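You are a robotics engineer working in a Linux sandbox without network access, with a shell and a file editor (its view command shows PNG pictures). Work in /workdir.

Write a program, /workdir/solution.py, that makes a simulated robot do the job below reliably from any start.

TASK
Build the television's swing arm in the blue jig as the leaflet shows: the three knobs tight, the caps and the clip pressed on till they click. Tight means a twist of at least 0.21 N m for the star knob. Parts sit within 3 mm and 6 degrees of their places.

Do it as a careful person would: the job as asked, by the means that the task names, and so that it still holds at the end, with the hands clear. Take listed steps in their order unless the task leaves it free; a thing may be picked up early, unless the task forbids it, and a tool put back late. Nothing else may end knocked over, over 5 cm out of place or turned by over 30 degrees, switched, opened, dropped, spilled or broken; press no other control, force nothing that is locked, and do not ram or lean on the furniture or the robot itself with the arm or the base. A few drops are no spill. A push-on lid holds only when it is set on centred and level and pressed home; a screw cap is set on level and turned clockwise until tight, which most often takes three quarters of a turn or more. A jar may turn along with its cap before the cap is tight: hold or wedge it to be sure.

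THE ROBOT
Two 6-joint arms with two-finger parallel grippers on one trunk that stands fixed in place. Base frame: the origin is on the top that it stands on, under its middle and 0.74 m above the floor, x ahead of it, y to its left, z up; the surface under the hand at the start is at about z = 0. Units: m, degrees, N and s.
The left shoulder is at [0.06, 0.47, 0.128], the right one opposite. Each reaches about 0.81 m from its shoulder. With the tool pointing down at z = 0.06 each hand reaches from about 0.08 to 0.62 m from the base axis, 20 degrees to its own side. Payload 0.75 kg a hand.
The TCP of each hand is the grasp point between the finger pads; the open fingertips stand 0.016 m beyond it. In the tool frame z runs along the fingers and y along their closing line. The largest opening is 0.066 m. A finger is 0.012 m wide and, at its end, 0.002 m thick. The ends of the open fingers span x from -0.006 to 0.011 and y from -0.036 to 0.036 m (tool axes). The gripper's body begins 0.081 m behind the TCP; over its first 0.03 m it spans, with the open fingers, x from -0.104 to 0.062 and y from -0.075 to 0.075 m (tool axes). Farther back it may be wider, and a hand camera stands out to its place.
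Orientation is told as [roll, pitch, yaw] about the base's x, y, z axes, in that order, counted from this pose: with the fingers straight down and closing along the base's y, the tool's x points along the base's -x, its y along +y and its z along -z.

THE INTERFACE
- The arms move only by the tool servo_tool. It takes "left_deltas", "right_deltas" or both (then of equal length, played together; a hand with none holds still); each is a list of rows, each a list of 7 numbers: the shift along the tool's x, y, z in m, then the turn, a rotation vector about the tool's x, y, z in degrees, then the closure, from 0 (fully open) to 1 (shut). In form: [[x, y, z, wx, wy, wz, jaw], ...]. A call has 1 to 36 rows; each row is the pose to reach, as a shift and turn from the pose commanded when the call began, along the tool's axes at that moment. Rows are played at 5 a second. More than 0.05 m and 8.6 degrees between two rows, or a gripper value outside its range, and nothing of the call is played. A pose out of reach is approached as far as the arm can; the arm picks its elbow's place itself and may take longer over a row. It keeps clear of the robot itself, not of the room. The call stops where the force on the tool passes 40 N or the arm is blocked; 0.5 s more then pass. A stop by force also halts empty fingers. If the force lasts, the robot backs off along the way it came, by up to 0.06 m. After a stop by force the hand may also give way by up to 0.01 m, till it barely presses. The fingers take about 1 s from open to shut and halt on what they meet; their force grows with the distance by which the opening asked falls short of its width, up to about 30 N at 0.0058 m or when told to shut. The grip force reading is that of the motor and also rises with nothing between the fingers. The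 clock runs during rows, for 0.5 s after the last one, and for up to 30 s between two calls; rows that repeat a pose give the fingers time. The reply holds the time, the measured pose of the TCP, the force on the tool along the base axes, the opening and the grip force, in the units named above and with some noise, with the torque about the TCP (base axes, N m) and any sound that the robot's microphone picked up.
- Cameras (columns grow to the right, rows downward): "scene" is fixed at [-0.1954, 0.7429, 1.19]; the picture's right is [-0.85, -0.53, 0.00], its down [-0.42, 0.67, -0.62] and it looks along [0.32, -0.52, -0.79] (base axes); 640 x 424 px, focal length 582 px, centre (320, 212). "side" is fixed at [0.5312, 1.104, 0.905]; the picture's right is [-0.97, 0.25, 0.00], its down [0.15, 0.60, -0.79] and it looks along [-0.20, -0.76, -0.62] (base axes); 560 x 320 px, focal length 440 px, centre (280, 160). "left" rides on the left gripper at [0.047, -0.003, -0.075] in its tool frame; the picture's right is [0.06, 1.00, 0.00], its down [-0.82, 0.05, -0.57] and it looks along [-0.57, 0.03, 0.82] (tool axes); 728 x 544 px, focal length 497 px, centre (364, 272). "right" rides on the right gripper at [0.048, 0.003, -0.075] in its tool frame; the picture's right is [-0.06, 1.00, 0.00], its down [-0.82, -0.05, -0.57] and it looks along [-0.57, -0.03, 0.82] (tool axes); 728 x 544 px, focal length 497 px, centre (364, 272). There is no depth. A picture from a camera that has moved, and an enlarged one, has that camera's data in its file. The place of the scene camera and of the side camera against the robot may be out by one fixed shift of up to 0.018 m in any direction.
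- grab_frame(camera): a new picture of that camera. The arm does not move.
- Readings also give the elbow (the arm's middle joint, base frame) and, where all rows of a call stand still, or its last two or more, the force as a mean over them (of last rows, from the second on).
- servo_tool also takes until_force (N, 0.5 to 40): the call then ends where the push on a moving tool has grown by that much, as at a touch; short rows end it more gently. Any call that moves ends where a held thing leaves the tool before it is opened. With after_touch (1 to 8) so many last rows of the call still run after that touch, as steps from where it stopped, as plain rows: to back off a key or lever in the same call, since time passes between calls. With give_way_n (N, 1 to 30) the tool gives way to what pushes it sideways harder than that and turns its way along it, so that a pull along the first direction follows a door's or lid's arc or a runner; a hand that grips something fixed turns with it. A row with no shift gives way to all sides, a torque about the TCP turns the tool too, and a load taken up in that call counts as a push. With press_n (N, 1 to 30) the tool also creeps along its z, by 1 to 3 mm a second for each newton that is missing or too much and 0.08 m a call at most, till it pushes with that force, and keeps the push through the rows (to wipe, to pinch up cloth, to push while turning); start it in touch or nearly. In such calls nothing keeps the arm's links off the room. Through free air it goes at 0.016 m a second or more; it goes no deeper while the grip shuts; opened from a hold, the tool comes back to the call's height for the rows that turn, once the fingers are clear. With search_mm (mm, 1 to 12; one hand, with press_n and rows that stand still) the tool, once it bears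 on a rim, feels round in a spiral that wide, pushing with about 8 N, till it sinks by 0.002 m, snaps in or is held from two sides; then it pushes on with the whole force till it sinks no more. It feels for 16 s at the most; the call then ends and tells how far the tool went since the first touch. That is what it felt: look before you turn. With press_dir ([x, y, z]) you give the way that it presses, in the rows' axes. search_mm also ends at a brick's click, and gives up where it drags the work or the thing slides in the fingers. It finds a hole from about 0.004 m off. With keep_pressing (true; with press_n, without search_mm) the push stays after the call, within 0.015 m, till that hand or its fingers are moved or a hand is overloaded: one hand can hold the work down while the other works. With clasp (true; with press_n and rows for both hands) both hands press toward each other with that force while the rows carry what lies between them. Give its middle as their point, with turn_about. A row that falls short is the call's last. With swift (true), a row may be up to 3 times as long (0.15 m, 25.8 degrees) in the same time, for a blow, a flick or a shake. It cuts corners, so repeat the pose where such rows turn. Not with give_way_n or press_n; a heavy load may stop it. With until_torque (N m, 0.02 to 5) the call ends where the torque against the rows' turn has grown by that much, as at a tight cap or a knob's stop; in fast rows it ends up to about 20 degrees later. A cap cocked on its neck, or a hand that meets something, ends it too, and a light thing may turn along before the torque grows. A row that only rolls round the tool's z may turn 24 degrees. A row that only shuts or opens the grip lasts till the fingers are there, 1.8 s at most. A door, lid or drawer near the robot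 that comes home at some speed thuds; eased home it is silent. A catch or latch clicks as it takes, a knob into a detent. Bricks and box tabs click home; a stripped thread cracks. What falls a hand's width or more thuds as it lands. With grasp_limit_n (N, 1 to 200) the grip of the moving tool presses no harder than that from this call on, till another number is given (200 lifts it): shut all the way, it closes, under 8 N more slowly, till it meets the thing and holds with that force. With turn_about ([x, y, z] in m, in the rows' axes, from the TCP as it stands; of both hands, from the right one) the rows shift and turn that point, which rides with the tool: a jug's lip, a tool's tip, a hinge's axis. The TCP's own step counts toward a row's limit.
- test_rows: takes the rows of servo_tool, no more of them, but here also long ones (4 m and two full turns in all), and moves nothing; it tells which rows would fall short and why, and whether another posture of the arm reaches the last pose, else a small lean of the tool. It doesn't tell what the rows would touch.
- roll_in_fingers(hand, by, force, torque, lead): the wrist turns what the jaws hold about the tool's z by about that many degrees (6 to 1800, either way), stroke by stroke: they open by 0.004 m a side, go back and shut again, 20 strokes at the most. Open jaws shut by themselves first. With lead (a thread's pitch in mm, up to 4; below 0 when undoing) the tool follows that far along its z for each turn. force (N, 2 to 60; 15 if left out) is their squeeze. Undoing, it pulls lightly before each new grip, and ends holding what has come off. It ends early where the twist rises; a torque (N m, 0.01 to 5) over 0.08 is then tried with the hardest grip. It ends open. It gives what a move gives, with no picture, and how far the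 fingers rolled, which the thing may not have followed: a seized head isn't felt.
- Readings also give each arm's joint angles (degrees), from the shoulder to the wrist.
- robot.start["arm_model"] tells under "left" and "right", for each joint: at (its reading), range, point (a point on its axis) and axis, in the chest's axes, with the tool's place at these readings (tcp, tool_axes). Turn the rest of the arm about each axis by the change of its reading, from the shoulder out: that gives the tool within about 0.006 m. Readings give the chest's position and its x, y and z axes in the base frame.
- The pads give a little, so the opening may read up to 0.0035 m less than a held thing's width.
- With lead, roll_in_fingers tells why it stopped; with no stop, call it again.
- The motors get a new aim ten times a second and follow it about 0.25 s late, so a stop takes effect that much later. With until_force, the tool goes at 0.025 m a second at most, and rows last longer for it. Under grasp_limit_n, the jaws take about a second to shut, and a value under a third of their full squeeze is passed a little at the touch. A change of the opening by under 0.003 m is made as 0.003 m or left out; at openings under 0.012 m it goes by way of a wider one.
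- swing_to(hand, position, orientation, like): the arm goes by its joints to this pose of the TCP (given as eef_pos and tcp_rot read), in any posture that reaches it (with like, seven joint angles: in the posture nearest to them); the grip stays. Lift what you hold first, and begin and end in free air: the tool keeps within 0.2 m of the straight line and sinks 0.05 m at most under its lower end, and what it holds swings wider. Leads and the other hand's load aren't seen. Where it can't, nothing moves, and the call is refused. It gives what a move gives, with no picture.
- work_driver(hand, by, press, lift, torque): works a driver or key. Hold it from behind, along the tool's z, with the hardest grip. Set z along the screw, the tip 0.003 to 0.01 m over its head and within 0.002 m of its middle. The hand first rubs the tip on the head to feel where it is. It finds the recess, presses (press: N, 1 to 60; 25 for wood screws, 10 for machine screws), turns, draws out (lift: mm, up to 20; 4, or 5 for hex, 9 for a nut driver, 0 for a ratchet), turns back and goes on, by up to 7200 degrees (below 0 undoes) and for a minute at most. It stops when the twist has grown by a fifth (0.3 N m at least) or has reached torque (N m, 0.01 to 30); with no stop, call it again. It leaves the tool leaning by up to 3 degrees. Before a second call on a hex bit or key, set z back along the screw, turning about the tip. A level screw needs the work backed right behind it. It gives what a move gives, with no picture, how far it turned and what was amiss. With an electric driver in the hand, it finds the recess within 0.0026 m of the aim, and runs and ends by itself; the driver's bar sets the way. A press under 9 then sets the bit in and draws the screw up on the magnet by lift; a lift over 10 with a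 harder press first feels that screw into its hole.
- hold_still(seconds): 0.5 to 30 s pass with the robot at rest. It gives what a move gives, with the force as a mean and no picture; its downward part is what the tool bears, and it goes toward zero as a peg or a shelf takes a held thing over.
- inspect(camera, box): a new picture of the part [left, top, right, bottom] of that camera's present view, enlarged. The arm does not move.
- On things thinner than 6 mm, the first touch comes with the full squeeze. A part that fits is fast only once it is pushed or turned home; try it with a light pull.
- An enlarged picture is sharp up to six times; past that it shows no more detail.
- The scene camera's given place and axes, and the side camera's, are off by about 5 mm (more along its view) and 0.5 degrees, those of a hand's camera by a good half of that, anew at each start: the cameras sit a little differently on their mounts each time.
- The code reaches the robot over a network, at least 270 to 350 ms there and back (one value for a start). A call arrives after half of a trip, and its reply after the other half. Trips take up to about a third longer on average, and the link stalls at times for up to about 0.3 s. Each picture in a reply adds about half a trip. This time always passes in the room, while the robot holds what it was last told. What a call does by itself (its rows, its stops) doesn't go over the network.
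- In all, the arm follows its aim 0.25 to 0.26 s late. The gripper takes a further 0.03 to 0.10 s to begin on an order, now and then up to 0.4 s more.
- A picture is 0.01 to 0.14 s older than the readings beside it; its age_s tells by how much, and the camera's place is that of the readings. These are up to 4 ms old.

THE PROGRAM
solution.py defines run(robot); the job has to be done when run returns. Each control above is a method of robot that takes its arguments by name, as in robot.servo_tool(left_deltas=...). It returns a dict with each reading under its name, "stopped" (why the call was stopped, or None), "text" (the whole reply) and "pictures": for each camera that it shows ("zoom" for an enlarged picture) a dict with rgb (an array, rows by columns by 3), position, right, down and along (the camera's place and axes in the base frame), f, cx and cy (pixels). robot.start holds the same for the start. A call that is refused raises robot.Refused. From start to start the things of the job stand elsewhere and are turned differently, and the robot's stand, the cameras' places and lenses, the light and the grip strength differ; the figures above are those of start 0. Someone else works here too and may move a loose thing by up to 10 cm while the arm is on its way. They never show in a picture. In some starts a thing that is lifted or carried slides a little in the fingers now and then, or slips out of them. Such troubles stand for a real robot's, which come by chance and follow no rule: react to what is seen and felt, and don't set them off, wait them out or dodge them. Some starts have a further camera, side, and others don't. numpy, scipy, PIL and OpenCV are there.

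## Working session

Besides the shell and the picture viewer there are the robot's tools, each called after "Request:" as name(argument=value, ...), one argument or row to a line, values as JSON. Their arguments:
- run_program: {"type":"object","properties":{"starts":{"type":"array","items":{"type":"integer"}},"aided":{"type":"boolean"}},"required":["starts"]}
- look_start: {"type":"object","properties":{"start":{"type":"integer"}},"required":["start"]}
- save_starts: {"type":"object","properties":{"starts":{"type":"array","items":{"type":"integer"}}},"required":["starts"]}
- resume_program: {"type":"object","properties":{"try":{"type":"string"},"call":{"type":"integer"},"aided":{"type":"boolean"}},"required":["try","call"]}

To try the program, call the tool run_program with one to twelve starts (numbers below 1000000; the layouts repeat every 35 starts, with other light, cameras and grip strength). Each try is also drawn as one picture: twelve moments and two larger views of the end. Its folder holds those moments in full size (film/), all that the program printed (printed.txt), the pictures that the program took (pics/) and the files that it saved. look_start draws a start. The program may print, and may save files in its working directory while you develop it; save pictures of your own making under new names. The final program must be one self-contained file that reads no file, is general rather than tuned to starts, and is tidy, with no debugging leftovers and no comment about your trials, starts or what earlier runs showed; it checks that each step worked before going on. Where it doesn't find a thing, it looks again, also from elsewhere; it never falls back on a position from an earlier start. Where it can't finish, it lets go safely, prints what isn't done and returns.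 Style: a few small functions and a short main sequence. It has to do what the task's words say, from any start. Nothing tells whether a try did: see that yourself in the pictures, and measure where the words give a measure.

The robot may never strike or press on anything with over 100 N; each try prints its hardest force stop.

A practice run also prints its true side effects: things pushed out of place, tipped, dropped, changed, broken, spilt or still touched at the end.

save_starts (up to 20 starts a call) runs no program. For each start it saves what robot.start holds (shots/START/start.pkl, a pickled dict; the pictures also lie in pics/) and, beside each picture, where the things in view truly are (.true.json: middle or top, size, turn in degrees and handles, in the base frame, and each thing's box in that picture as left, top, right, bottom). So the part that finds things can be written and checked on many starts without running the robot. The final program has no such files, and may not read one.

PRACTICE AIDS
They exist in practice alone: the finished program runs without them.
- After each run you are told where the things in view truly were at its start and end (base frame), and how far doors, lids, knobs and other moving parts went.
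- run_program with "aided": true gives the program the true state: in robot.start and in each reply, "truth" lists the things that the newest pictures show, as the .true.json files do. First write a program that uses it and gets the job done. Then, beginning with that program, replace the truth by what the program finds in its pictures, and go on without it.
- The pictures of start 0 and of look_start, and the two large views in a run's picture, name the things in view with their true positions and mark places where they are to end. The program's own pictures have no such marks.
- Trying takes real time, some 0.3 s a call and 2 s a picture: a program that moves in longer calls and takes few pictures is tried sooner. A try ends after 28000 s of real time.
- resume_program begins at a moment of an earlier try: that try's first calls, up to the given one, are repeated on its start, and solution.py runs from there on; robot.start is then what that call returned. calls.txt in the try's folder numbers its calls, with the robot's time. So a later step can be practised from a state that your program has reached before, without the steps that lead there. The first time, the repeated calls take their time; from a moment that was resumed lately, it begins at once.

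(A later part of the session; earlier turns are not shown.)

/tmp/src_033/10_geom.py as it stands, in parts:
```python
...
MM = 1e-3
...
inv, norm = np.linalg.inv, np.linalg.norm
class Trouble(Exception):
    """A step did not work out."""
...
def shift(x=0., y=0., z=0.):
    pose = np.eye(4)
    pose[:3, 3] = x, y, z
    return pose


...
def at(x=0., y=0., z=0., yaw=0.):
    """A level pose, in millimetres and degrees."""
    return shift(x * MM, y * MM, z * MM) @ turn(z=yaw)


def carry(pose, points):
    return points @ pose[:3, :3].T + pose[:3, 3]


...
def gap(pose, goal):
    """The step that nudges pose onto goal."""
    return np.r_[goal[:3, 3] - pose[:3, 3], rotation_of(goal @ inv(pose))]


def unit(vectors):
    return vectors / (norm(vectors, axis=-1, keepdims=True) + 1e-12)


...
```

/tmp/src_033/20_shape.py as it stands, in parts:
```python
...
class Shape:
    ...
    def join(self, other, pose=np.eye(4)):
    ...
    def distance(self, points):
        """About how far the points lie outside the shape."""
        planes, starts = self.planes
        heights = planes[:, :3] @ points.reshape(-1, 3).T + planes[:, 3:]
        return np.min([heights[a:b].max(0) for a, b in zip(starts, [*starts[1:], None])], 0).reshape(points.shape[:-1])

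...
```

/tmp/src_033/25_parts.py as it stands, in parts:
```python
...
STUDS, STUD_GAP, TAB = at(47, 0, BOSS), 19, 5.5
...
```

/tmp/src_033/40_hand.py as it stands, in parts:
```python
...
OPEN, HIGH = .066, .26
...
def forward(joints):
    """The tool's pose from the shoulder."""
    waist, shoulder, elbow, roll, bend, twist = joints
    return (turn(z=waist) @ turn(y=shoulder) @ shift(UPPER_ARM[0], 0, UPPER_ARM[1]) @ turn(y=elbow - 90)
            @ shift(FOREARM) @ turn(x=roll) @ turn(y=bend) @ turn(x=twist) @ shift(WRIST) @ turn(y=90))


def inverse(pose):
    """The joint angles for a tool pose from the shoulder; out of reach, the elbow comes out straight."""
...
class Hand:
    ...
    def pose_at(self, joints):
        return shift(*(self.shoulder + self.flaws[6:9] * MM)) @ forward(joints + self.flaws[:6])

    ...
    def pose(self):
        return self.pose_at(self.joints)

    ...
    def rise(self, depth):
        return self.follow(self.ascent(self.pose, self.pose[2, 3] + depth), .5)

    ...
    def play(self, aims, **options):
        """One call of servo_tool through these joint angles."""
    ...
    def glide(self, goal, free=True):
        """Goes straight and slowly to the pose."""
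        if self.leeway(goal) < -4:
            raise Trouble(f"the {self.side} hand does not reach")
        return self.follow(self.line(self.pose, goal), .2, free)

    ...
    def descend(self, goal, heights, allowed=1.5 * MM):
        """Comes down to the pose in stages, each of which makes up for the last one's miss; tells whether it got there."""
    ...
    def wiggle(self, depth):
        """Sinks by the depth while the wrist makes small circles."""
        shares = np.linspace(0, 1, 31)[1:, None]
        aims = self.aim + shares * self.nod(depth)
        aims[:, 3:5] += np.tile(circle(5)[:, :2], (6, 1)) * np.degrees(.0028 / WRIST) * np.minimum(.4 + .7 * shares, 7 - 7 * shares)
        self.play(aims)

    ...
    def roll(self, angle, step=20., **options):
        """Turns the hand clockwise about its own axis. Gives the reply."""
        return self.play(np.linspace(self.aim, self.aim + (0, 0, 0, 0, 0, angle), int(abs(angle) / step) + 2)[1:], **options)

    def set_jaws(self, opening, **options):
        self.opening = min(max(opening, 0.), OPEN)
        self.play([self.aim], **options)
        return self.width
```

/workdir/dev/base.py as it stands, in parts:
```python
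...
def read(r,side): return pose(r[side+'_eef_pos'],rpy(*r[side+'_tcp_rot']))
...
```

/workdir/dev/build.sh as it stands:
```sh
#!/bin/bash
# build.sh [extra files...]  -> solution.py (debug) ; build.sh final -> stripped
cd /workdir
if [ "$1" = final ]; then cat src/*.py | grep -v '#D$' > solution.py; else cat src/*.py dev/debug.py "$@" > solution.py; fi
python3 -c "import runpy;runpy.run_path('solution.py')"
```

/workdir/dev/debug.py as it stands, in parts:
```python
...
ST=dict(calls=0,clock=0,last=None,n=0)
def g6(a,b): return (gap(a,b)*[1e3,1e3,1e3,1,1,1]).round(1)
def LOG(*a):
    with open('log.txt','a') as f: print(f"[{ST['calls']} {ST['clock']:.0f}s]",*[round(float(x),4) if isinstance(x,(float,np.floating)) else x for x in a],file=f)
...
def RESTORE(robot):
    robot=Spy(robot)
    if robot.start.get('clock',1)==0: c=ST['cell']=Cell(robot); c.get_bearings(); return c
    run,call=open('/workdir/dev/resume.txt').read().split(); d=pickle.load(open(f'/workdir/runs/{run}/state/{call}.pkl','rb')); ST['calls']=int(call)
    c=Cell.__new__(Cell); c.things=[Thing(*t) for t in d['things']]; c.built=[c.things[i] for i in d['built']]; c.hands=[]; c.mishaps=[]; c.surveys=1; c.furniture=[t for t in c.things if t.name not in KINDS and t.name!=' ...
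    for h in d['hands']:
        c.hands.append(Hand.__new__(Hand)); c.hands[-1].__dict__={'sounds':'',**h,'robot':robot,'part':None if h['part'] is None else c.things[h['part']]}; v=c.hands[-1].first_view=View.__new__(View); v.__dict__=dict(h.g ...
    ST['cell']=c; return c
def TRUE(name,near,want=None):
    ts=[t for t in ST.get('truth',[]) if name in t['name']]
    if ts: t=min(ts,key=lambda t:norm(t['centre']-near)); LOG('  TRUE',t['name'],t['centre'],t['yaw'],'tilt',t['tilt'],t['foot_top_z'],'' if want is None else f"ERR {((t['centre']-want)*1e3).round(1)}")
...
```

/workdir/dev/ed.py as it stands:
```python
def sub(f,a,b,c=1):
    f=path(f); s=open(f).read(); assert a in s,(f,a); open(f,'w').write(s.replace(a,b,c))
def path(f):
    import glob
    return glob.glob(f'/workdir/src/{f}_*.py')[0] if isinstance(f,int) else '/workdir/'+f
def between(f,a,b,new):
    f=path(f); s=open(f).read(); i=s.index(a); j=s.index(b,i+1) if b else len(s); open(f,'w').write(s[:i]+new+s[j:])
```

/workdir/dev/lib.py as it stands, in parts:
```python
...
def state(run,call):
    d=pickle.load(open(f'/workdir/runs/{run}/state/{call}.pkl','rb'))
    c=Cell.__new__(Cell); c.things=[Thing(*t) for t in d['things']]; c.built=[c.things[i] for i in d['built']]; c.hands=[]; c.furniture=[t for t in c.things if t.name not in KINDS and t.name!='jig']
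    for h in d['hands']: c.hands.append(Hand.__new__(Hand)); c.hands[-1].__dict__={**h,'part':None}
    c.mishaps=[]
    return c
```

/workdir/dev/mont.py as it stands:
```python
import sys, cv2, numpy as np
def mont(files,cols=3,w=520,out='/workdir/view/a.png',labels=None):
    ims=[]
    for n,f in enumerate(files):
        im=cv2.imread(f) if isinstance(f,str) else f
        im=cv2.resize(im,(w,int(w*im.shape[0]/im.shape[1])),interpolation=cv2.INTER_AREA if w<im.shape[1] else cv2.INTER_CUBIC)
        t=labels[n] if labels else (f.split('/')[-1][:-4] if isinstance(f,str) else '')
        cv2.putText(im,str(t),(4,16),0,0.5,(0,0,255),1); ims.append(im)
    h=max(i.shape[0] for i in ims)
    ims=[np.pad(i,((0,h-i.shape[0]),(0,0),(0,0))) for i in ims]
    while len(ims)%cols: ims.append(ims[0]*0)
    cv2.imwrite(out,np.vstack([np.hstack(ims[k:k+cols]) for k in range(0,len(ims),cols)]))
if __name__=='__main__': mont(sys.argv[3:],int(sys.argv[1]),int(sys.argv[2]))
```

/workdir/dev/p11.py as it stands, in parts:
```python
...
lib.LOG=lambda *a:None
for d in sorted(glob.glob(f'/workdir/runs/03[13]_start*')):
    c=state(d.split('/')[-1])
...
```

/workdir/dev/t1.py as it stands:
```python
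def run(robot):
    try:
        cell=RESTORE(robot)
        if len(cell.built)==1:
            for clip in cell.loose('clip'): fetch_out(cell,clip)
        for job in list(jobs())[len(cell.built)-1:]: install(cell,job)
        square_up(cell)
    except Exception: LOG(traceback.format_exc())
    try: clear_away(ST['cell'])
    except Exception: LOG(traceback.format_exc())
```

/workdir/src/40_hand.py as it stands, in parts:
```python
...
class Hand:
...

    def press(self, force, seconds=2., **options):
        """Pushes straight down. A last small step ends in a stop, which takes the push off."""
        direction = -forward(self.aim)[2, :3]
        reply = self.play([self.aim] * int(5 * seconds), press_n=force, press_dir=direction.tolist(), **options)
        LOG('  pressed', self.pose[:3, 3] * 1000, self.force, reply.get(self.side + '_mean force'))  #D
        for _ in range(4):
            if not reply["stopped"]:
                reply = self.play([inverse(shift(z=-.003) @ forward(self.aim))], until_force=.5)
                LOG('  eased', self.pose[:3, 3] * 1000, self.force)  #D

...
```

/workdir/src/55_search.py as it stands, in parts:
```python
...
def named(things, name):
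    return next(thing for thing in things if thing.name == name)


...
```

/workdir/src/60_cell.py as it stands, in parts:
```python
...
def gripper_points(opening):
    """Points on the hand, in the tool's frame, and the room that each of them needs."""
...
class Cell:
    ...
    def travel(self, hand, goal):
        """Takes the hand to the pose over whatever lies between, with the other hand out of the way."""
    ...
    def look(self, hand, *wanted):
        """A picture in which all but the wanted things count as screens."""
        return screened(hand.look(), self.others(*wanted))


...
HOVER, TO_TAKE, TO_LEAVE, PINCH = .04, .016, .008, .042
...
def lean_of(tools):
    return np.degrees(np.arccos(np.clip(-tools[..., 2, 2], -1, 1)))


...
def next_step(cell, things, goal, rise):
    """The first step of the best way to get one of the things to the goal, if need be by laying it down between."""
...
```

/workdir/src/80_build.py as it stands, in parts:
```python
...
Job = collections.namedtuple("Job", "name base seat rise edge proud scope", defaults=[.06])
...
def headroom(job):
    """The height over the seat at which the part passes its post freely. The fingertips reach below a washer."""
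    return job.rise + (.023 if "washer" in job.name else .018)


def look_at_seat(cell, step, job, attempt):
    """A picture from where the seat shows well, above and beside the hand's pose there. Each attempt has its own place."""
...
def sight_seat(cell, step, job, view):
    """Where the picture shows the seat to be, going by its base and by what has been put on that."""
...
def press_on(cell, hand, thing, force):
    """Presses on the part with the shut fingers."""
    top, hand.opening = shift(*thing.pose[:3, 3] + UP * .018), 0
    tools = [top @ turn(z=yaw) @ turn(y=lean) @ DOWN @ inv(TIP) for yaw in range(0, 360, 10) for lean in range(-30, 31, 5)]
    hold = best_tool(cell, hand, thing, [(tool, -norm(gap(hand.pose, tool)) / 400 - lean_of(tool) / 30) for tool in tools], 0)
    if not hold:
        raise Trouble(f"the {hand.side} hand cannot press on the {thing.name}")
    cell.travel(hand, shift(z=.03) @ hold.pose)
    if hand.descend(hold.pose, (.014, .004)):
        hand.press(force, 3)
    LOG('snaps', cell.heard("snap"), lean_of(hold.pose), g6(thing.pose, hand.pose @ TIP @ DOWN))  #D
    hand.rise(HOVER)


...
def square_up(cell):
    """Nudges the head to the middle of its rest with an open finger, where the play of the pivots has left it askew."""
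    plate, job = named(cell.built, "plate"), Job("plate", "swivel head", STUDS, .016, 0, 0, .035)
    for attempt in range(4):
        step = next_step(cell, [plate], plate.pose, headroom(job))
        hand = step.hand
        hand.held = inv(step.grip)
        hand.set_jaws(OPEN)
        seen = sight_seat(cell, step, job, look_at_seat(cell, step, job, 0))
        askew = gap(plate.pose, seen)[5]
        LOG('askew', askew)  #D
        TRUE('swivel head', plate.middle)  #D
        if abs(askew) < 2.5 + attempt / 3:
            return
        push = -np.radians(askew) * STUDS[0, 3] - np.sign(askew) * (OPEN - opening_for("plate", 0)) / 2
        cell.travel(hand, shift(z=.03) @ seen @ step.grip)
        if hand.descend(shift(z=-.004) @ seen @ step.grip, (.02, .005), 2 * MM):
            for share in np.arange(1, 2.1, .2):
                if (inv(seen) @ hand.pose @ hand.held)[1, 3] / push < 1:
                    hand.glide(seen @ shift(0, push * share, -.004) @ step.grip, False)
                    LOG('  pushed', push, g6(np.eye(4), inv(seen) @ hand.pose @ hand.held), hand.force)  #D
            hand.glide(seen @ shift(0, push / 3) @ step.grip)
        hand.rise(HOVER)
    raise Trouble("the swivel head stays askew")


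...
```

```bash
cd /workdir; grep -B1 -E "SAVED (5|10|14|15) " runs/033_start61/log.txt | cut -c1-100 | grep TRUE; cd dev; cat > /tmp/e.py <<'E'
from ed import *
between(80,'            for share in np.arange(1, 2.1, .2):','        hand.rise(HOVER)\n    raise Trouble("the swivel head stays','''            hand.shove(seen @ shift(0, push, -.004) @ step.grip)
            hand.glide(seen @ shift(0, push / 3) @ step.grip)
''')
sub(40,'''    def press(self, force''','''    def shove(self, goal):
        """Moves the aim on bit by bit, until the hand has pushed its way to the pose."""
        way = unit(gap(self.pose, goal)[:3])
        for _ in range(22):
            miss = gap(self.pose, goal)[:3]
            LOG('  shove', miss * 1000, self.force)  #D
            if miss @ way < MM or self.play([inverse(shift(*miss / 2) @ forward(self.aim))])["stopped"]:
                break

    def press(self, force''')
E
PYTHONPATH=. python3 /tmp/e.py; cd ..; dev/build.sh dev/t1.py
```

```text
[268 619s]   TRUE star knob [0.338, 0.205, 0.075] -88.0 tilt 0 [0.067, 0.084] ERR [-1.8 -2.4  0.5]
[476 1094s]   TRUE star knob [0.304, 0.071, 0.105] 9.0 tilt 0 [0.096, 0.113] ERR [-1.6 -0.6  1. ]
[594 1389s]   TRUE steel washer [0.353, -0.029, 0.124] 87.0 tilt 0 [0.122, 0.126] ERR [-0.6 -1.6  1.
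[652 1531s]   TRUE star knob [0.353, -0.029, 0.134] -111.0 tilt 0 [0.125, 0.143] ERR [-0.6 -1.6  0.5
```

Request:
resume_program(
  try="033_start61",
  call=918,
  aided=true,
)

```text
start 61: the program ran to its end; ended at 2455 s after 132 calls; force stops 3, the hardest at 40 N; side effects: none; picture: runs/037_start61/film.png
truly, at the start (base frame, m): nylon washer middle [0.276, -0.217, 0.02], turned 83.0 degrees; flanged bush middle [0.486, 0.021, 0.012], turned -68.0 degrees; long arm middle [0.242, 0.571, 0.035], turned 79.0 degrees; steel washer middle [0.34, -0.224, 0.02], turned 83.0 degrees; nylon washer middle [0.269, -0.28, 0.02], turned 83.0 degrees; flanged bush middle [0.277, -0.459, 0.012], turned 155.0 degrees; short arm middle [0.093, 0.1, 0.035], turned 20.0 degrees; steel washer middle [0.333, -0.287, 0.02], turned 83.0 degrees; nylon washer middle [0.262, -0.344, 0.02], turned 83.0 degrees; flanged bush middle [0.157, -0.133, 0.012], turned 15.0 degrees; swivel head middle [0.419, 0.578, 0.02], turned 14.0 degrees; steel washer middle [0.325, -0.351, 0.02], turned 83.0 degrees; television plate middle [0.431, 0.458, 0.013], turned 178.0 degrees; star knob middle [0.139, -0.225, 0.009], turned -121.0 degrees; star knob middle [0.508, -0.196, 0.009], turned -78.0 degrees; star knob middle [0.428, -0.431, 0.009], turned -32.0 degrees
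truly, at the end (base frame, m): long arm middle [0.322, 0.139, 0.076], turned -104.0 degrees; steel washer middle [0.306, 0.071, 0.094], turned 137.0 degrees; nylon washer middle [0.305, 0.07, 0.065], turned 87.0 degrees; short arm middle [0.328, 0.021, 0.106], turned -66.0 degrees; swivel head middle [0.335, -0.043, 0.119], turned -136.0 degrees; steel washer middle [0.35, -0.028, 0.124], turned 88.0 degrees; television plate middle [0.314, -0.063, 0.13], turned -135.0 degrees; star knob middle [0.338, 0.205, 0.075], turned -87.0 degrees; star knob middle [0.351, -0.029, 0.134], turned -111.0 degrees; star knob middle [0.305, 0.071, 0.105], turned 10.0 degrees; lock cap middle [0.303, -0.047, 0.136], turned -120.0 degrees; lock cap middle [0.33, -0.075, 0.136], turned 49.0 degrees; cable clip middle [0.322, 0.139, 0.063], turned -102.0 degrees; peg board middle [0.292, -0.291, 0.012], turned -96.0 degrees; plate stand middle [0.471, 0.46, 0.012], turned -88.0 degrees
```

```bash
cd /workdir; cut -c1-150 runs/037_start61/log.txt | head -60
```

```text
[918 0s] step plate right -1.9 final [ 0.318 -0.057  0.121] 15.0 [ 0.318 -0.057  0.121] 15.0 [ 56.024  41.027  46.778   3.683 107.251  18.232]
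[919 2253s] vantage [(0, 0, 1.78)]
[923 2266s] a_stack 0.5529 [ 0.  -2.3 -0.4 -0.2  0.   5.6]
[923 2266s] askew 5.6284
[923 2266s]   TRUE swivel head [0.335, -0.044, 0.119] -134.0 tilt 0 [0.099, 0.139] 
[926 2275s]   stage [-0.2 -0.4  6.  -0.1  0.1  0.1]
[929 2280s]   shove [-6.474  7.512 -0.103] [ -9.4 -13.4  -2.1]
[930 2281s]   shove [-4.567  6.11   0.917] [-14.6 -23.9  -7.2]
[931 2282s]   shove [-3.066  4.004  1.519] [-13.8 -24.8  -5.9]
[932 2283s]   shove [-3.57   3.615  1.133] [-12.7 -25.5  -7.3]
[933 2284s]   shove [-3.974  2.921  1.038] [-12.6 -27.3  -7.3]
[934 2285s]   shove [-3.975  2.722  1.141] [-12.3 -29.4  -8.8]
[935 2286s]   shove [-4.277  2.33   0.751] [ -4.5 -19.9  -4.5]
[936 2287s]   shove [-4.176  2.328  0.751] [ -6.1 -23.   -5.8]
[937 2288s]   shove [-4.075  2.228  0.854] [ -2.6 -21.7  -5.7]
[938 2290s]   shove [-4.074  2.131  0.86 ] [ -8.1 -32.4  -9.7]
[939 2291s]   shove [-3.973  2.031  0.863] [ -0.3 -23.8  -6.8]
[940 2292s]   shove [-3.872  2.029  0.863] [  4.  -17.9  -6.1]
[941 2293s]   shove [-3.77  1.93  0.97] [  0.5 -26.6  -8.3]
[942 2294s]   shove [-3.77   1.931  0.972] [  3.5 -22.9  -7.5]
[943 2295s]   shove [-3.669  1.832  0.774] [ -0.1 -31.2 -10.5]
[944 2296s]   shove [-3.668  1.831  0.776] [  6.3 -20.5  -7.1]
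[945 2297s]   shove [-3.466  1.931  0.579] [ -1.5 -35.2 -13.5]
[946 2298s]   shove [-3.367  2.034 -0.213] [ -0.8 -37.2 -12.6]
[947 2299s]   shove [-3.265  2.032 -0.214] [ 10.9 -22.   -6. ]
[948 2300s]   shove [-3.164  2.032 -0.211] [  8.  -25.3  -6.7]
[949 2301s]   shove [-3.164  2.032 -0.212] [  4.  -35.5 -11.3]
[950 2303s] STOPPED stopped in row 1 (right hand): the force on the tool passed its limit at 40 N (the readings are from after the stop)
[952 2307s] step plate right -1.9 final [ 0.318 -0.057  0.121] 15.0 [ 0.318 -0.057  0.121] 15.0 [ 56.024  41.027  46.778   3.683 107.251  18.232]
[953 2309s] vantage [(0, 0, 1.78)]
[955 2313s] a_stack 0.592 [-0.4 -1.6 -0.1  0.6 -0.4  4.8]
[955 2313s] askew 4.8061
[955 2313s]   TRUE swivel head [0.335, -0.043, 0.119] -135.0 tilt 0 [0.099, 0.139] 
[958 2322s]   stage [-0.8  0.1  4.1  0.4 -0.1 -0. ]
[961 2326s]   shove [-6.132  7.534 -2.697] [1.  0.1 4.3]
[962 2327s]   shove [-4.828  5.828 -1.094] [-1.1 -2.8  2.4]
[963 2328s]   shove [-2.416  3.82   2.321] [-13.1 -23.9  -6.5]
[964 2329s]   shove [-3.322  3.131  2.134] [-13.4 -24.8  -7.1]
[965 2330s]   shove [-3.624  2.835  1.837] [-11.2 -22.2  -5.3]
[966 2332s]   shove [-3.624  2.735  1.936] [-11.1 -25.3  -8.1]
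[967 2333s]   shove [-3.727  2.44   0.347] [-10.5 -27.2  -9.3]
[968 2334s]   shove [-3.525  2.338  0.346] [ -4.9 -20.1  -4.1]
[969 2335s]   shove [-3.525  2.34   0.349] [ -9.5 -27.4  -7.9]
[970 2336s]   shove [-3.626  2.141  0.352] [ -8.7 -29.7  -8.3]
[971 2337s]   shove [-3.523  2.144  0.464] [ -2.6 -22.5  -6.5]
[972 2338s]   shove [-3.521  2.044  0.565] [ -5.9 -31.9  -8.6]
[973 2339s]   shove [-3.522  1.944  0.565] [  2.  -19.2  -6.2]
[974 2340s]   shove [-3.52   1.946  0.672] [ -4.5 -33.4 -10.9]
[975 2341s]   shove [-3.519  1.947  0.675] [  3.9 -21.1  -5.2]
[976 2342s]   shove [-3.317  1.946  0.978] [  0.3 -27.8  -7.2]
[977 2343s]   shove [-3.416  1.949  0.984] [ -2.9 -34.8 -10.2]
[978 2344s]   shove [-3.315  1.849  1.088] [ -0.1 -31.6 -11.9]
[979 2345s]   shove [-3.313  1.851  1.094] [ -1.6 -36.3 -12.6]
[980 2346s]   shove [-3.212  1.853  1.2  ] [  5.1 -29.1  -9.1]
[981 2348s]   shove [-3.212  1.752  1.2  ] [  2.6 -33.4 -11.1]
[982 2349s] STOPPED stopped in row 1 (right hand): the force on the tool passed its limit at 40 N (the readings are from after the stop)
[984 2353s] step plate right -1.9 final [ 0.318 -0.057  0.121] 15.0 [ 0.318 -0.057  0.121] 15.0 [ 56.024  41.027  46.778   3.683 107.251  18.232]
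[985 2355s] vantage [(0, 0, 1.78)]
[987 2359s] a_stack 0.6015 [-0.4 -1.3 -0.   0.6 -0.6  4.5]
[987 2359s] askew 4.5003
```

```bash
cd /workdir; cat > dev/t4.py <<'E'
def run(robot):
    try:
        cell=RESTORE(robot)
        plate, job = named(cell.built, "plate"), Job("plate", "swivel head", STUDS, .016, 0, 0, .035)
        step = next_step(cell, [plate], plate.pose, headroom(job))
        hand = step.hand; hand.held = inv(step.grip); hand.set_jaws(OPEN)
        seen = sight_seat(cell, step, job, look_at_seat(cell, step, job, 0))
        cell.travel(hand, shift(z=.03) @ seen @ step.grip)
        hand.descend(shift(z=-.006) @ seen @ step.grip, (.02, .005), 2 * MM)
        LOG(hand.set_jaws(0))
        def tell(a):
            hand.look(); T={t['name']:t for t in ST['truth']}
            LOG(a,hand.twist,hand.width,g6(seen,hand.pose@hand.held)[[0,1,2,5]],[(T[n]['centre'][:2],T[n]['yaw']) for n in ('swivel head','television plate','short arm') if n in T],[t['yaw'] for t in ST['truth'] if 'knob' in t['name']])
        tell(0)
        for a in [3]*10:
            hand.roll(a,2); tell(a)
            if abs(hand.twist)>1.5: break
        hand.set_jaws(OPEN); tell(0); hand.rise(HOVER); tell(0)
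    except Exception: LOG(traceback.format_exc())
E
dev/build.sh dev/t4.py
```

```text
(no output)
```

Request:
resume_program(
  try="033_start61",
  call=918,
  aided=true,
)

```text
start 61: the program ran to its end; ended at 2300 s after 31 calls; force stops 0; side effects: none; picture: runs/038_start61/film.png
truly, at the start (base frame, m): nylon washer middle [0.276, -0.217, 0.02], turned 83.0 degrees; flanged bush middle [0.486, 0.021, 0.012], turned -68.0 degrees; long arm middle [0.242, 0.571, 0.035], turned 79.0 degrees; steel washer middle [0.34, -0.224, 0.02], turned 83.0 degrees; nylon washer middle [0.269, -0.28, 0.02], turned 83.0 degrees; flanged bush middle [0.277, -0.459, 0.012], turned 155.0 degrees; short arm middle [0.093, 0.1, 0.035], turned 20.0 degrees; steel washer middle [0.333, -0.287, 0.02], turned 83.0 degrees; nylon washer middle [0.262, -0.344, 0.02], turned 83.0 degrees; flanged bush middle [0.157, -0.133, 0.012], turned 15.0 degrees; swivel head middle [0.419, 0.578, 0.02], turned 14.0 degrees; steel washer middle [0.325, -0.351, 0.02], turned 83.0 degrees; television plate middle [0.431, 0.458, 0.013], turned 178.0 degrees; star knob middle [0.139, -0.225, 0.009], turned -121.0 degrees; star knob middle [0.508, -0.196, 0.009], turned -78.0 degrees; star knob middle [0.428, -0.431, 0.009], turned -32.0 degrees
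truly, at the end (base frame, m): long arm middle [0.322, 0.138, 0.076], turned -104.0 degrees; steel washer middle [0.306, 0.07, 0.094], turned 137.0 degrees; nylon washer middle [0.305, 0.07, 0.065], turned 87.0 degrees; short arm middle [0.329, 0.02, 0.106], turned -66.0 degrees; swivel head middle [0.334, -0.044, 0.119], turned -138.0 degrees; steel washer middle [0.351, -0.029, 0.124], turned 87.0 degrees; television plate middle [0.313, -0.063, 0.13], turned -138.0 degrees; star knob middle [0.338, 0.205, 0.075], turned -87.0 degrees; star knob middle [0.351, -0.03, 0.134], turned -112.0 degrees; star knob middle [0.305, 0.071, 0.105], turned 10.0 degrees; lock cap middle [0.303, -0.047, 0.136], turned -121.0 degrees; lock cap middle [0.328, -0.075, 0.136], turned 47.0 degrees; cable clip middle [0.322, 0.138, 0.063], turned -102.0 degrees; peg board middle [0.292, -0.291, 0.012], turned -96.0 degrees; plate stand middle [0.471, 0.46, 0.012], turned -88.0 degrees; leaflet middle [0.658, 0.057, 0.133], turned -87.0 degrees
```

```bash
cd /workdir; cut -c1-190 runs/038_start61/log.txt | tail -n +4
```

```text
[926 2275s]   stage [-0.1  0.8  4.2  0.3  0.   0.2]
[930 2282s] 0.0557
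[931 2282s] 0 0.06 0.0557 [ 0.3  0.  -5.1  0. ] [([0.335, -0.044], -134.0), ([0.315, -0.064], -134.0), ([0.328, 0.021], -65.0)] [-87.0, -110.0, 9.0]
[933 2283s] 3 0.4 0.0559 [ 0.2  0.  -4.9 -1. ] [([0.335, -0.044], -134.0), ([0.315, -0.064], -135.0), ([0.328, 0.021], -65.0)] [-87.0, -110.0, 9.0]
[935 2285s] 3 0.96 0.0559 [-0.2 -0.1 -5.  -2.1] [([0.335, -0.044], -135.0), ([0.315, -0.064], -136.0), ([0.328, 0.021], -65.0)] [-87.0, -111.0, 10.0]
[937 2287s] 3 1.08 0.0562 [-0.  -0.1 -5.  -4.8] [([0.335, -0.044], -135.0), ([0.315, -0.064], -136.0), ([0.328, 0.021], -66.0)] [-87.0, -111.0, 10.0]
[939 2289s] 3 1.14 0.0568 [ 0.1 -0.  -5.2 -7.5] [([0.335, -0.044], -135.0), ([0.315, -0.064], -137.0), ([0.329, 0.021], -66.0)] [-87.0, -111.0, 10.0]
[941 2291s] 3 1.36 0.0574 [-0.1  0.2 -4.8 -9.3] [([0.335, -0.044], -136.0), ([0.314, -0.064], -137.0), ([0.329, 0.021], -66.0)] [-87.0, -111.0, 10.0]
[943 2293s] 3 1.4 0.058 [  0.8   0.9  -5.2 -11.9] [([0.335, -0.044], -136.0), ([0.314, -0.064], -136.0), ([0.328, 0.021], -66.0)] [-87.0, -111.0, 10.0]
[945 2294s] 3 1.66 0.0583 [  1.5   1.6  -5.6 -14.2] [([0.334, -0.044], -136.0), ([0.313, -0.064], -136.0), ([0.328, 0.021], -66.0)] [-87.0, -111.0, 10.0]
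[947 2296s] 0 1.02 0.0648 [  1.9   4.7  -6.  -16.8] [([0.334, -0.044], -137.0), ([0.313, -0.064], -137.0), ([0.328, 0.02], -66.0)] [-87.0, -112.0, 10.0]
[949 2299s] 0 -0.05 0.0659 [  0.9   5.2  35.9 -17.7] [([0.334, -0.044], -138.0), ([0.313, -0.063], -138.0), ([0.329, 0.02], -66.0)] [-87.0, -112.0, 10.0]
```

```bash
cd /workdir/dev; cat > /tmp/e.py <<'E'
from ed import *
between(80,'def square_up(cell):','\n\n\ndef clear_away','''def square_up(cell):
    """Swivels the head back toward the middle of its rest, if the work on it has left it askew."""
    plate, job = named(cell.built, "plate"), Job("plate", "swivel head", STUDS, .016, 0, 0, .035)
    step = next_step(cell, [plate], plate.pose, headroom(job))
    hand = step.hand
    hand.held = inv(step.grip)
    hand.set_jaws(OPEN)
    for allowed in (3.3, 3.3, 4, 5):
        seen = sight_seat(cell, step, job, look_at_seat(cell, step, job, 0))
        askew = gap(plate.pose, seen)[5]
        LOG('askew', askew)  #D
        TRUE('swivel head', plate.middle); TRUE('short arm', plate.middle); TRUE('television', plate.middle)  #D
        if abs(askew) < allowed:
            return
        cell.travel(hand, seen @ at(z=30) @ step.grip)
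        if hand.descend(seen @ at(z=-8) @ step.grip, (.02, .005), 2 * MM):
            hand.set_jaws(0)
            hand.roll(24 * np.sign(askew), 1, until_torque=1.4)
            LOG('  twisted', hand.twist, hand.width, g6(seen, hand.pose @ hand.held))  #D
            hand.glide(seen @ at(z=-8, yaw=-askew) @ step.grip, False)
            hand.set_jaws(OPEN)
        hand.rise(HOVER)
    raise Trouble("the swivel head stays askew")''')
between(40,'    def shove(self','    def press(self','')
E
PYTHONPATH=. python3 /tmp/e.py; cd ..; dev/build.sh dev/t1.py
```

```text
(no output)
```

Request:
resume_program(
  try="033_start61",
  call=918,
  aided=true,
)

```text
start 61: the program ran to its end; ended at 2369 s after 46 calls; force stops 0; side effects: none; picture: runs/039_start61/film.png
truly, at the start (base frame, m): nylon washer middle [0.276, -0.217, 0.02], turned 83.0 degrees; flanged bush middle [0.486, 0.021, 0.012], turned -68.0 degrees; long arm middle [0.242, 0.571, 0.035], turned 79.0 degrees; steel washer middle [0.34, -0.224, 0.02], turned 83.0 degrees; nylon washer middle [0.269, -0.28, 0.02], turned 83.0 degrees; flanged bush middle [0.277, -0.459, 0.012], turned 155.0 degrees; short arm middle [0.093, 0.1, 0.035], turned 20.0 degrees; steel washer middle [0.333, -0.287, 0.02], turned 83.0 degrees; nylon washer middle [0.262, -0.344, 0.02], turned 83.0 degrees; flanged bush middle [0.157, -0.133, 0.012], turned 15.0 degrees; swivel head middle [0.419, 0.578, 0.02], turned 14.0 degrees; steel washer middle [0.325, -0.351, 0.02], turned 83.0 degrees; television plate middle [0.431, 0.458, 0.013], turned 178.0 degrees; star knob middle [0.139, -0.225, 0.009], turned -121.0 degrees; star knob middle [0.508, -0.196, 0.009], turned -78.0 degrees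; star knob middle [0.428, -0.431, 0.009], turned -32.0 degrees
truly, at the end (base frame, m): long arm middle [0.322, 0.139, 0.076], turned -104.0 degrees; steel washer middle [0.306, 0.07, 0.094], turned 137.0 degrees; nylon washer middle [0.305, 0.07, 0.065], turned 87.0 degrees; short arm middle [0.329, 0.021, 0.106], turned -66.0 degrees; swivel head middle [0.335, -0.044, 0.119], turned -136.0 degrees; steel washer middle [0.351, -0.029, 0.124], turned 88.0 degrees; television plate middle [0.314, -0.064, 0.13], turned -136.0 degrees; star knob middle [0.338, 0.205, 0.075], turned -87.0 degrees; star knob middle [0.351, -0.03, 0.134], turned -111.0 degrees; star knob middle [0.305, 0.071, 0.105], turned 10.0 degrees; lock cap middle [0.303, -0.048, 0.136], turned -120.0 degrees; lock cap middle [0.33, -0.075, 0.136], turned 49.0 degrees; cable clip middle [0.322, 0.138, 0.063], turned -102.0 degrees; peg board middle [0.292, -0.291, 0.012], turned -96.0 degrees; plate stand middle [0.471, 0.46, 0.012], turned -88.0 degrees
```

```bash
cd /workdir; cut -c1-130 runs/039_start61/log.txt | grep -v -E "vantage|stage|step"
```

```text
[923 2266s] a_stack 0.5271 [ 0.1 -2.2 -0.3 -0.2 -0.1  5.6]
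[923 2266s] askew 5.5982
[923 2266s]   TRUE swivel head [0.335, -0.044, 0.119] -134.0 tilt 0 [0.099, 0.139] 
[923 2266s]   TRUE short arm [0.328, 0.021, 0.106] -65.0 tilt 0 [0.07, 0.142] 
[923 2266s]   TRUE television plate [0.316, -0.064, 0.13] -134.0 tilt 0 [0.082, 0.178] 
[931 2289s] STOPPED stopped in row 18 (right hand): the torque grew by the amount asked
[931 2289s]   twisted 0.18 0.0574 [ -0.8  -0.6 -10.9  -2.2  -1.9  -8.7]
[936 2298s] a_stack 0.6157 [-0.3 -2.   0.1  0.6 -0.6  4.4]
[936 2298s] askew 4.4077
[936 2298s]   TRUE swivel head [0.335, -0.044, 0.119] -136.0 tilt 0 [0.099, 0.139] 
[936 2298s]   TRUE short arm [0.329, 0.021, 0.106] -66.0 tilt 0 [0.07, 0.142] 
[936 2298s]   TRUE television plate [0.315, -0.064, 0.13] -136.0 tilt 1 [0.082, 0.179] 
[944 2319s] STOPPED stopped in row 14 (right hand): the torque grew by the amount asked
[944 2319s]   twisted 0.11 0.0564 [-1.  -1.1 -6.5 -1.  -1.3 -5.4]
[949 2329s] a_stack 0.5722 [-0.4 -2.2 -0.1  0.2 -0.5  4.4]
[949 2329s] askew 4.389
[949 2329s]   TRUE swivel head [0.335, -0.044, 0.119] -136.0 tilt 0 [0.099, 0.139] 
[949 2329s]   TRUE short arm [0.329, 0.021, 0.106] -66.0 tilt 0 [0.07, 0.142] 
[949 2329s]   TRUE television plate [0.315, -0.064, 0.13] -136.0 tilt 0 [0.082, 0.178] 
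[957 2350s] STOPPED stopped in row 16 (right hand): the torque grew by the amount asked
[957 2350s]   twisted 0.15 0.057 [  0.1  -0.  -10.3  -1.5  -1.6  -7.4]
[962 2360s] a_stack 0.5898 [-0.6 -1.8 -0.1  0.4 -0.6  4.1]
[962 2360s] askew 4.0681
[962 2360s]   TRUE swivel head [0.335, -0.044, 0.119] -136.0 tilt 0 [0.099, 0.139] 
[962 2360s]   TRUE short arm [0.329, 0.021, 0.106] -66.0 tilt 0 [0.07, 0.142] 
[962 2360s]   TRUE television plate [0.314, -0.064, 0.13] -136.0 tilt 1 [0.082, 0.179] 
```

```bash
cd /workdir; python3 - <<'E'
s=open('dev/t4.py').read()
i=s.index("        for a in [3]*10:"); j=s.index("        hand.set_jaws(OPEN); tell(0)")
s=s[:i]+'''        hand.roll(6,2); tell('roll')
        for k in range(2): hand.play([hand.aim]*30); tell('wait')
        for k in range(2): hand.wiggle(0); tell('wiggle')
        for f in (8,15):
            hand.play([hand.aim]*25,press_n=f,press_dir=(-forward(hand.aim)[2,:3]).tolist()); tell(f)
        hand.roll(3,2); tell('roll')
        for k in range(3): hand.wiggle(0); tell('wiggle')
        hand.roll(-5,2)
'''+s[j:]
open('dev/t4.py','w').write(s)
E
dev/build.sh dev/t4.py; python3 dev/mont.py 3 500 runs/033_start61/dbg/{781b_work,793a_held,796a_held,799b_work,814b_work,829b_work}.jpg
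```

```text
(no output)
```

Request:
resume_program(
  try="033_start61",
  call=918,
  aided=true,
)

```text
start 61: the program ran to its end; ended at 2358 s after 40 calls; force stops 0; side effects: none; picture: runs/040_start61/film.png
truly, at the start (base frame, m): nylon washer middle [0.276, -0.217, 0.02], turned 83.0 degrees; flanged bush middle [0.486, 0.021, 0.012], turned -68.0 degrees; long arm middle [0.242, 0.571, 0.035], turned 79.0 degrees; steel washer middle [0.34, -0.224, 0.02], turned 83.0 degrees; nylon washer middle [0.269, -0.28, 0.02], turned 83.0 degrees; flanged bush middle [0.277, -0.459, 0.012], turned 155.0 degrees; short arm middle [0.093, 0.1, 0.035], turned 20.0 degrees; steel washer middle [0.333, -0.287, 0.02], turned 83.0 degrees; nylon washer middle [0.262, -0.344, 0.02], turned 83.0 degrees; flanged bush middle [0.157, -0.133, 0.012], turned 15.0 degrees; swivel head middle [0.419, 0.578, 0.02], turned 14.0 degrees; steel washer middle [0.325, -0.351, 0.02], turned 83.0 degrees; television plate middle [0.431, 0.458, 0.013], turned 178.0 degrees; star knob middle [0.139, -0.225, 0.009], turned -121.0 degrees; star knob middle [0.508, -0.196, 0.009], turned -78.0 degrees; star knob middle [0.428, -0.431, 0.009], turned -32.0 degrees
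truly, at the end (base frame, m): long arm middle [0.322, 0.139, 0.076], turned -104.0 degrees; steel washer middle [0.306, 0.071, 0.094], turned 137.0 degrees; nylon washer middle [0.305, 0.07, 0.065], turned 87.0 degrees; short arm middle [0.329, 0.021, 0.106], turned -66.0 degrees; swivel head middle [0.335, -0.044, 0.119], turned -136.0 degrees; steel washer middle [0.351, -0.029, 0.124], turned 88.0 degrees; television plate middle [0.314, -0.063, 0.13], turned -137.0 degrees; star knob middle [0.338, 0.205, 0.075], turned -87.0 degrees; star knob middle [0.351, -0.029, 0.134], turned -111.0 degrees; star knob middle [0.305, 0.071, 0.105], turned 10.0 degrees; lock cap middle [0.303, -0.048, 0.136], turned -120.0 degrees; lock cap middle [0.33, -0.075, 0.136], turned 49.0 degrees; cable clip middle [0.322, 0.139, 0.063], turned -102.0 degrees; peg board middle [0.292, -0.291, 0.012], turned -96.0 degrees; plate stand middle [0.471, 0.46, 0.012], turned -88.0 degrees; leaflet middle [0.658, 0.057, 0.133], turned -87.0 degrees
```

```bash
cd /workdir; cut -c1-170 runs/040_start61/log.txt | tail -n +5
```

```text
[930 2282s] 0.0557
[931 2282s] 0 0.02 0.0557 [ 0.3 -0.1 -7.2 -0. ] [([0.335, -0.044], -134.0), ([0.315, -0.064], -134.0), ([0.328, 0.021], -65.0)] [-87.0, -110.0, 9.0]
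[933 2284s] roll 0.99 0.0557 [ 0.4 -0.1 -7.5 -2.2] [([0.335, -0.044], -135.0), ([0.315, -0.064], -136.0), ([0.328, 0.021], -65.0)] [-87.0, -111.0, 9.0]
[935 2292s] wait 0.62 0.0557 [-0.1  0.2 -7.4 -3.2] [([0.335, -0.044], -135.0), ([0.315, -0.064], -137.0), ([0.329, 0.021], -66.0)] [-87.0, -111.0, 10.0]
[937 2299s] wait 0.63 0.0557 [-0.2  0.2 -7.4 -3.4] [([0.335, -0.044], -135.0), ([0.314, -0.064], -137.0), ([0.329, 0.021], -66.0)] [-87.0, -111.0, 10.0]
[939 2306s] wiggle 0.56 0.0557 [-0.4  0.2 -7.4 -3.5] [([0.335, -0.044], -136.0), ([0.314, -0.064], -137.0), ([0.329, 0.021], -66.0)] [-87.0, -111.0, 10.0]
[941 2314s] wiggle 0.49 0.0557 [-0.3  0.1 -7.4 -3.6] [([0.335, -0.044], -136.0), ([0.314, -0.064], -137.0), ([0.329, 0.021], -66.0)] [-87.0, -111.0, 10.0]
[943 2320s] 8 0.53 0.0559 [-0.3  0.2 -7.8 -3.7] [([0.335, -0.044], -136.0), ([0.314, -0.064], -137.0), ([0.329, 0.021], -66.0)] [-87.0, -111.0, 10.0]
[945 2327s] 15 0.51 0.0559 [-0.2  0.3 -7.9 -3.8] [([0.335, -0.044], -136.0), ([0.314, -0.063], -137.0), ([0.329, 0.021], -66.0)] [-87.0, -111.0, 10.0]
[947 2328s] roll 0.97 0.0559 [ 0.1  0.6 -9.4 -5.1] [([0.335, -0.044], -136.0), ([0.314, -0.063], -137.0), ([0.329, 0.021], -66.0)] [-87.0, -111.0, 10.0]
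[949 2336s] wiggle 0.66 0.0562 [  0.2   0.9 -10.6  -6.2] [([0.335, -0.044], -136.0), ([0.314, -0.063], -137.0), ([0.329, 0.021], -66.0)] [-87.0, -111.0, 10.0]
[951 2343s] wiggle 0.68 0.0562 [  0.1   0.9 -10.7  -6.3] [([0.335, -0.044], -136.0), ([0.314, -0.063], -137.0), ([0.329, 0.021], -66.0)] [-87.0, -111.0, 10.0]
[953 2351s] wiggle 0.53 0.0562 [  0.1   0.8 -10.9  -6.3] [([0.335, -0.044], -136.0), ([0.314, -0.063], -137.0), ([0.329, 0.021], -66.0)] [-87.0, -111.0, 10.0]
[956 2354s] 0 0.05 0.0655 [  0.3   0.6 -11.6  -3.9] [([0.335, -0.044], -136.0), ([0.314, -0.063], -137.0), ([0.329, 0.021], -66.0)] [-87.0, -111.0, 10.0]
[958 2357s] 0 0.01 0.0655 [-0.1  1.4 15.6 -3.6] [([0.335, -0.044], -136.0), ([0.314, -0.063], -137.0), ([0.329, 0.021], -66.0)] [-87.0, -111.0, 10.0]
```

View /workdir/view/a.png

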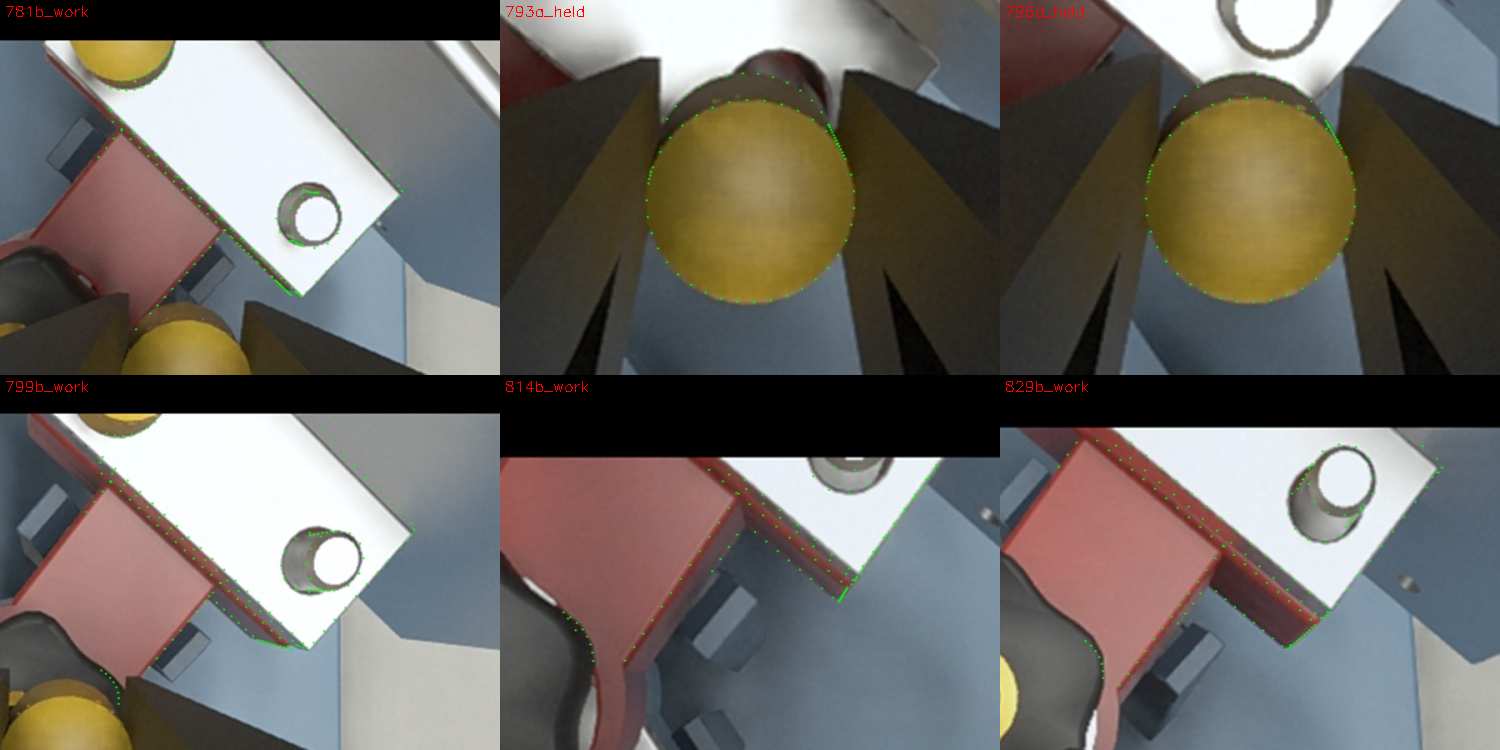

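```bash
cd /workdir/dev; cat > p12.py <<'E'
import lib,re
from lib import *
for d in sorted(glob.glob(f'/workdir/runs/03[13]_start*')):
    L=open(d+'/log.txt').read().split('\n'); out=[]
    for n in (16,17):
        try: i=next(k for k,l in enumerate(L) if f'SAVED {n} built' in l); j=next(k for k,l in enumerate(L) if f'SAVED {n+1} built' in l)
        except StopIteration: continue
        c=state(d.split('/')[-1],int(L[i][1:].split()[0])); seg=L[i:j]
        st=[l for l in seg if 'step cap' in l and 'final' in l][-1]; side=st.split()[4]; q=np.array(st[st.rindex('[')+1:-1].split(),float)
        h=[h for h in c.hands if h.side==side][0]; tool=h.pose_at(q); pl=named(c.built,'plate')
        P,N=gripper_points(.0145); W=carry(tool,P); dist=pl.distance(W)[W[:,2]>.15].min()
        yaw=np.degrees(np.arccos(abs(tool[:3,1]@pl.pose[:3,1])))
        ys=[float(l.split(']')[1].split()[-1]) for l in seg if '_work' in l or '_stack' in l]
        out.append(f"{side[0]} w{st.split()[5]:6s} d{dist*1e3:4.1f} y{yaw:2.0f} l{lean_of(tool):2.0f} q3 {q[2]:.0f} n{sum('wiggled' in l for l in seg)} ag{sum('again' in l for l in seg)} dy{ys[-1]-ys[0]:4.1f}")
    print(d[-2:],' | '.join(out))
E
python3 p12.py
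```

```text
t0 r w-0.65  d 8.5 y 0 l20 q3 72 n1 ag1 dy 0.2 | r w-0.88  d 8.5 y 0 l20 q3 70 n1 ag3 dy 0.4
11 r w-1.62  d 1.7 y 0 l 5 q3 60 n1 ag1 dy-0.1 | l w-1.17  d 9.2 y 0 l25 q3 41 n1 ag1 dy 0.0
14 l w-0.69  d 8.5 y 0 l20 q3 60 n1 ag0 dy 0.2 | l w-0.72  d 8.5 y 0 l20 q3 74 n1 ag1 dy 0.0
16 r w-0.56  d 8.5 y 0 l20 q3 72 n1 ag0 dy-0.9 | r w-0.6   d 8.5 y 0 l20 q3 70 n1 ag0 dy 0.5
21 r w-0.71  d 8.5 y 0 l20 q3 73 n1 ag0 dy 0.2 | r w-0.56  d 8.5 y 0 l20 q3 71 n1 ag1 dy 0.2
24 l w-0.62  d 8.5 y 0 l20 q3 59 n1 ag0 dy-0.5 | l w-0.62  d 8.5 y 0 l20 q3 73 n1 ag0 dy 1.5
25 l w-0.66  d 8.5 y 0 l20 q3 61 n1 ag0 dy-0.2 | l w-0.73  d 8.5 y 0 l20 q3 75 n1 ag2 dy 0.1
28 r w-0.68  d 8.5 y 0 l20 q3 62 n1 ag0 dy-0.9 | r w-0.78  d 8.5 y 0 l20 q3 58 n1 ag0 dy 1.1
30 r w-1.4   d 3.0 y 0 l10 q3 57 n1 ag1 dy-0.9 | l w-1.55  d10.4 y 0 l30 q3 41 n2 ag0 dy 0.1
32 l w-0.63  d 8.5 y 0 l20 q3 58 n1 ag0 dy-0.2 | l w-0.7   d 8.5 y 0 l20 q3 72 n1 ag0 dy 0.6
33 l w-0.67  d 8.5 y 0 l20 q3 60 n1 ag0 dy 0.6 | l w-0.71  d 8.5 y 0 l20 q3 74 n1 ag1 dy 1.5
t6 r w-1.16  d 4.6 y 0 l15 q3 63 n1 ag1 dy-1.0 | r w-1.76  d 7.4 y 0 l20 q3 55 n1 ag1 dy-2.2
38 r w-0.56  d 8.5 y 0 l20 q3 93 n1 ag0 dy 0.0 | r w-0.75  d 8.5 y 0 l20 q3 93 n1 ag0 dy 0.6
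39 r w-1.39  d 3.0 y 0 l10 q3 56 n1 ag1 dy-0.3 | l w-1.19  d 9.2 y 0 l25 q3 40 n1 ag1 dy-0.3
40 
42 r w-1.43  d 4.6 y 0 l15 q3 59 n1 ag3 dy 0.9 | l w-0.76  d 8.5 y 0 l20 q3 54 n1 ag2 dy 0.8
45 r w-1.38  d 3.0 y 0 l10 q3 56 n1 ag1 dy-0.8 | l w-1.82  d10.4 y 0 l30 q3 38 n1 ag0 dy-0.2
47 r w-0.56  d 8.5 y 0 l20 q3 110 n1 ag0 dy-1.1 | r w-0.56  d 8.5 y 0 l20 q3 110 n1 ag0 dy 0.7
48 r w-2.0   d 4.6 y 0 l15 q3 50 n1 ag0 dy 0.4 | l w-1.32  d 9.2 y 0 l25 q3 39 n1 ag0 dy 0.0
50 r w-0.62  d 8.5 y 0 l20 q3 75 n1 ag1 dy-0.4 | r w-0.56  d 8.5 y 0 l20 q3 73 n1 ag1 dy 0.0
52 r w-1.39  d 3.0 y 0 l10 q3 56 n1 ag3 dy-0.1 | l w-1.1   d 9.2 y 0 l25 q3 42 n1 ag0 dy 0.0
61 r w-1.52  d 3.0 y 0 l10 q3 55 n1 ag0 dy-1.5 | l w-1.98  d-0.7 y40 l15 q3 49 n4 ag8 dy 5.5
66 r w-0.59  d 8.5 y 0 l20 q3 71 n1 ag1 dy-0.1 | r w-0.63  d 8.5 y 0 l20 q3 67 n1 ag0 dy 1.4
69 r w-0.6   d 8.5 y 0 l20 q3 75 n1 ag0 dy-1.3 | r w-0.56  d 8.5 y 0 l20 q3 73 n1 ag0 dy 2.4
```

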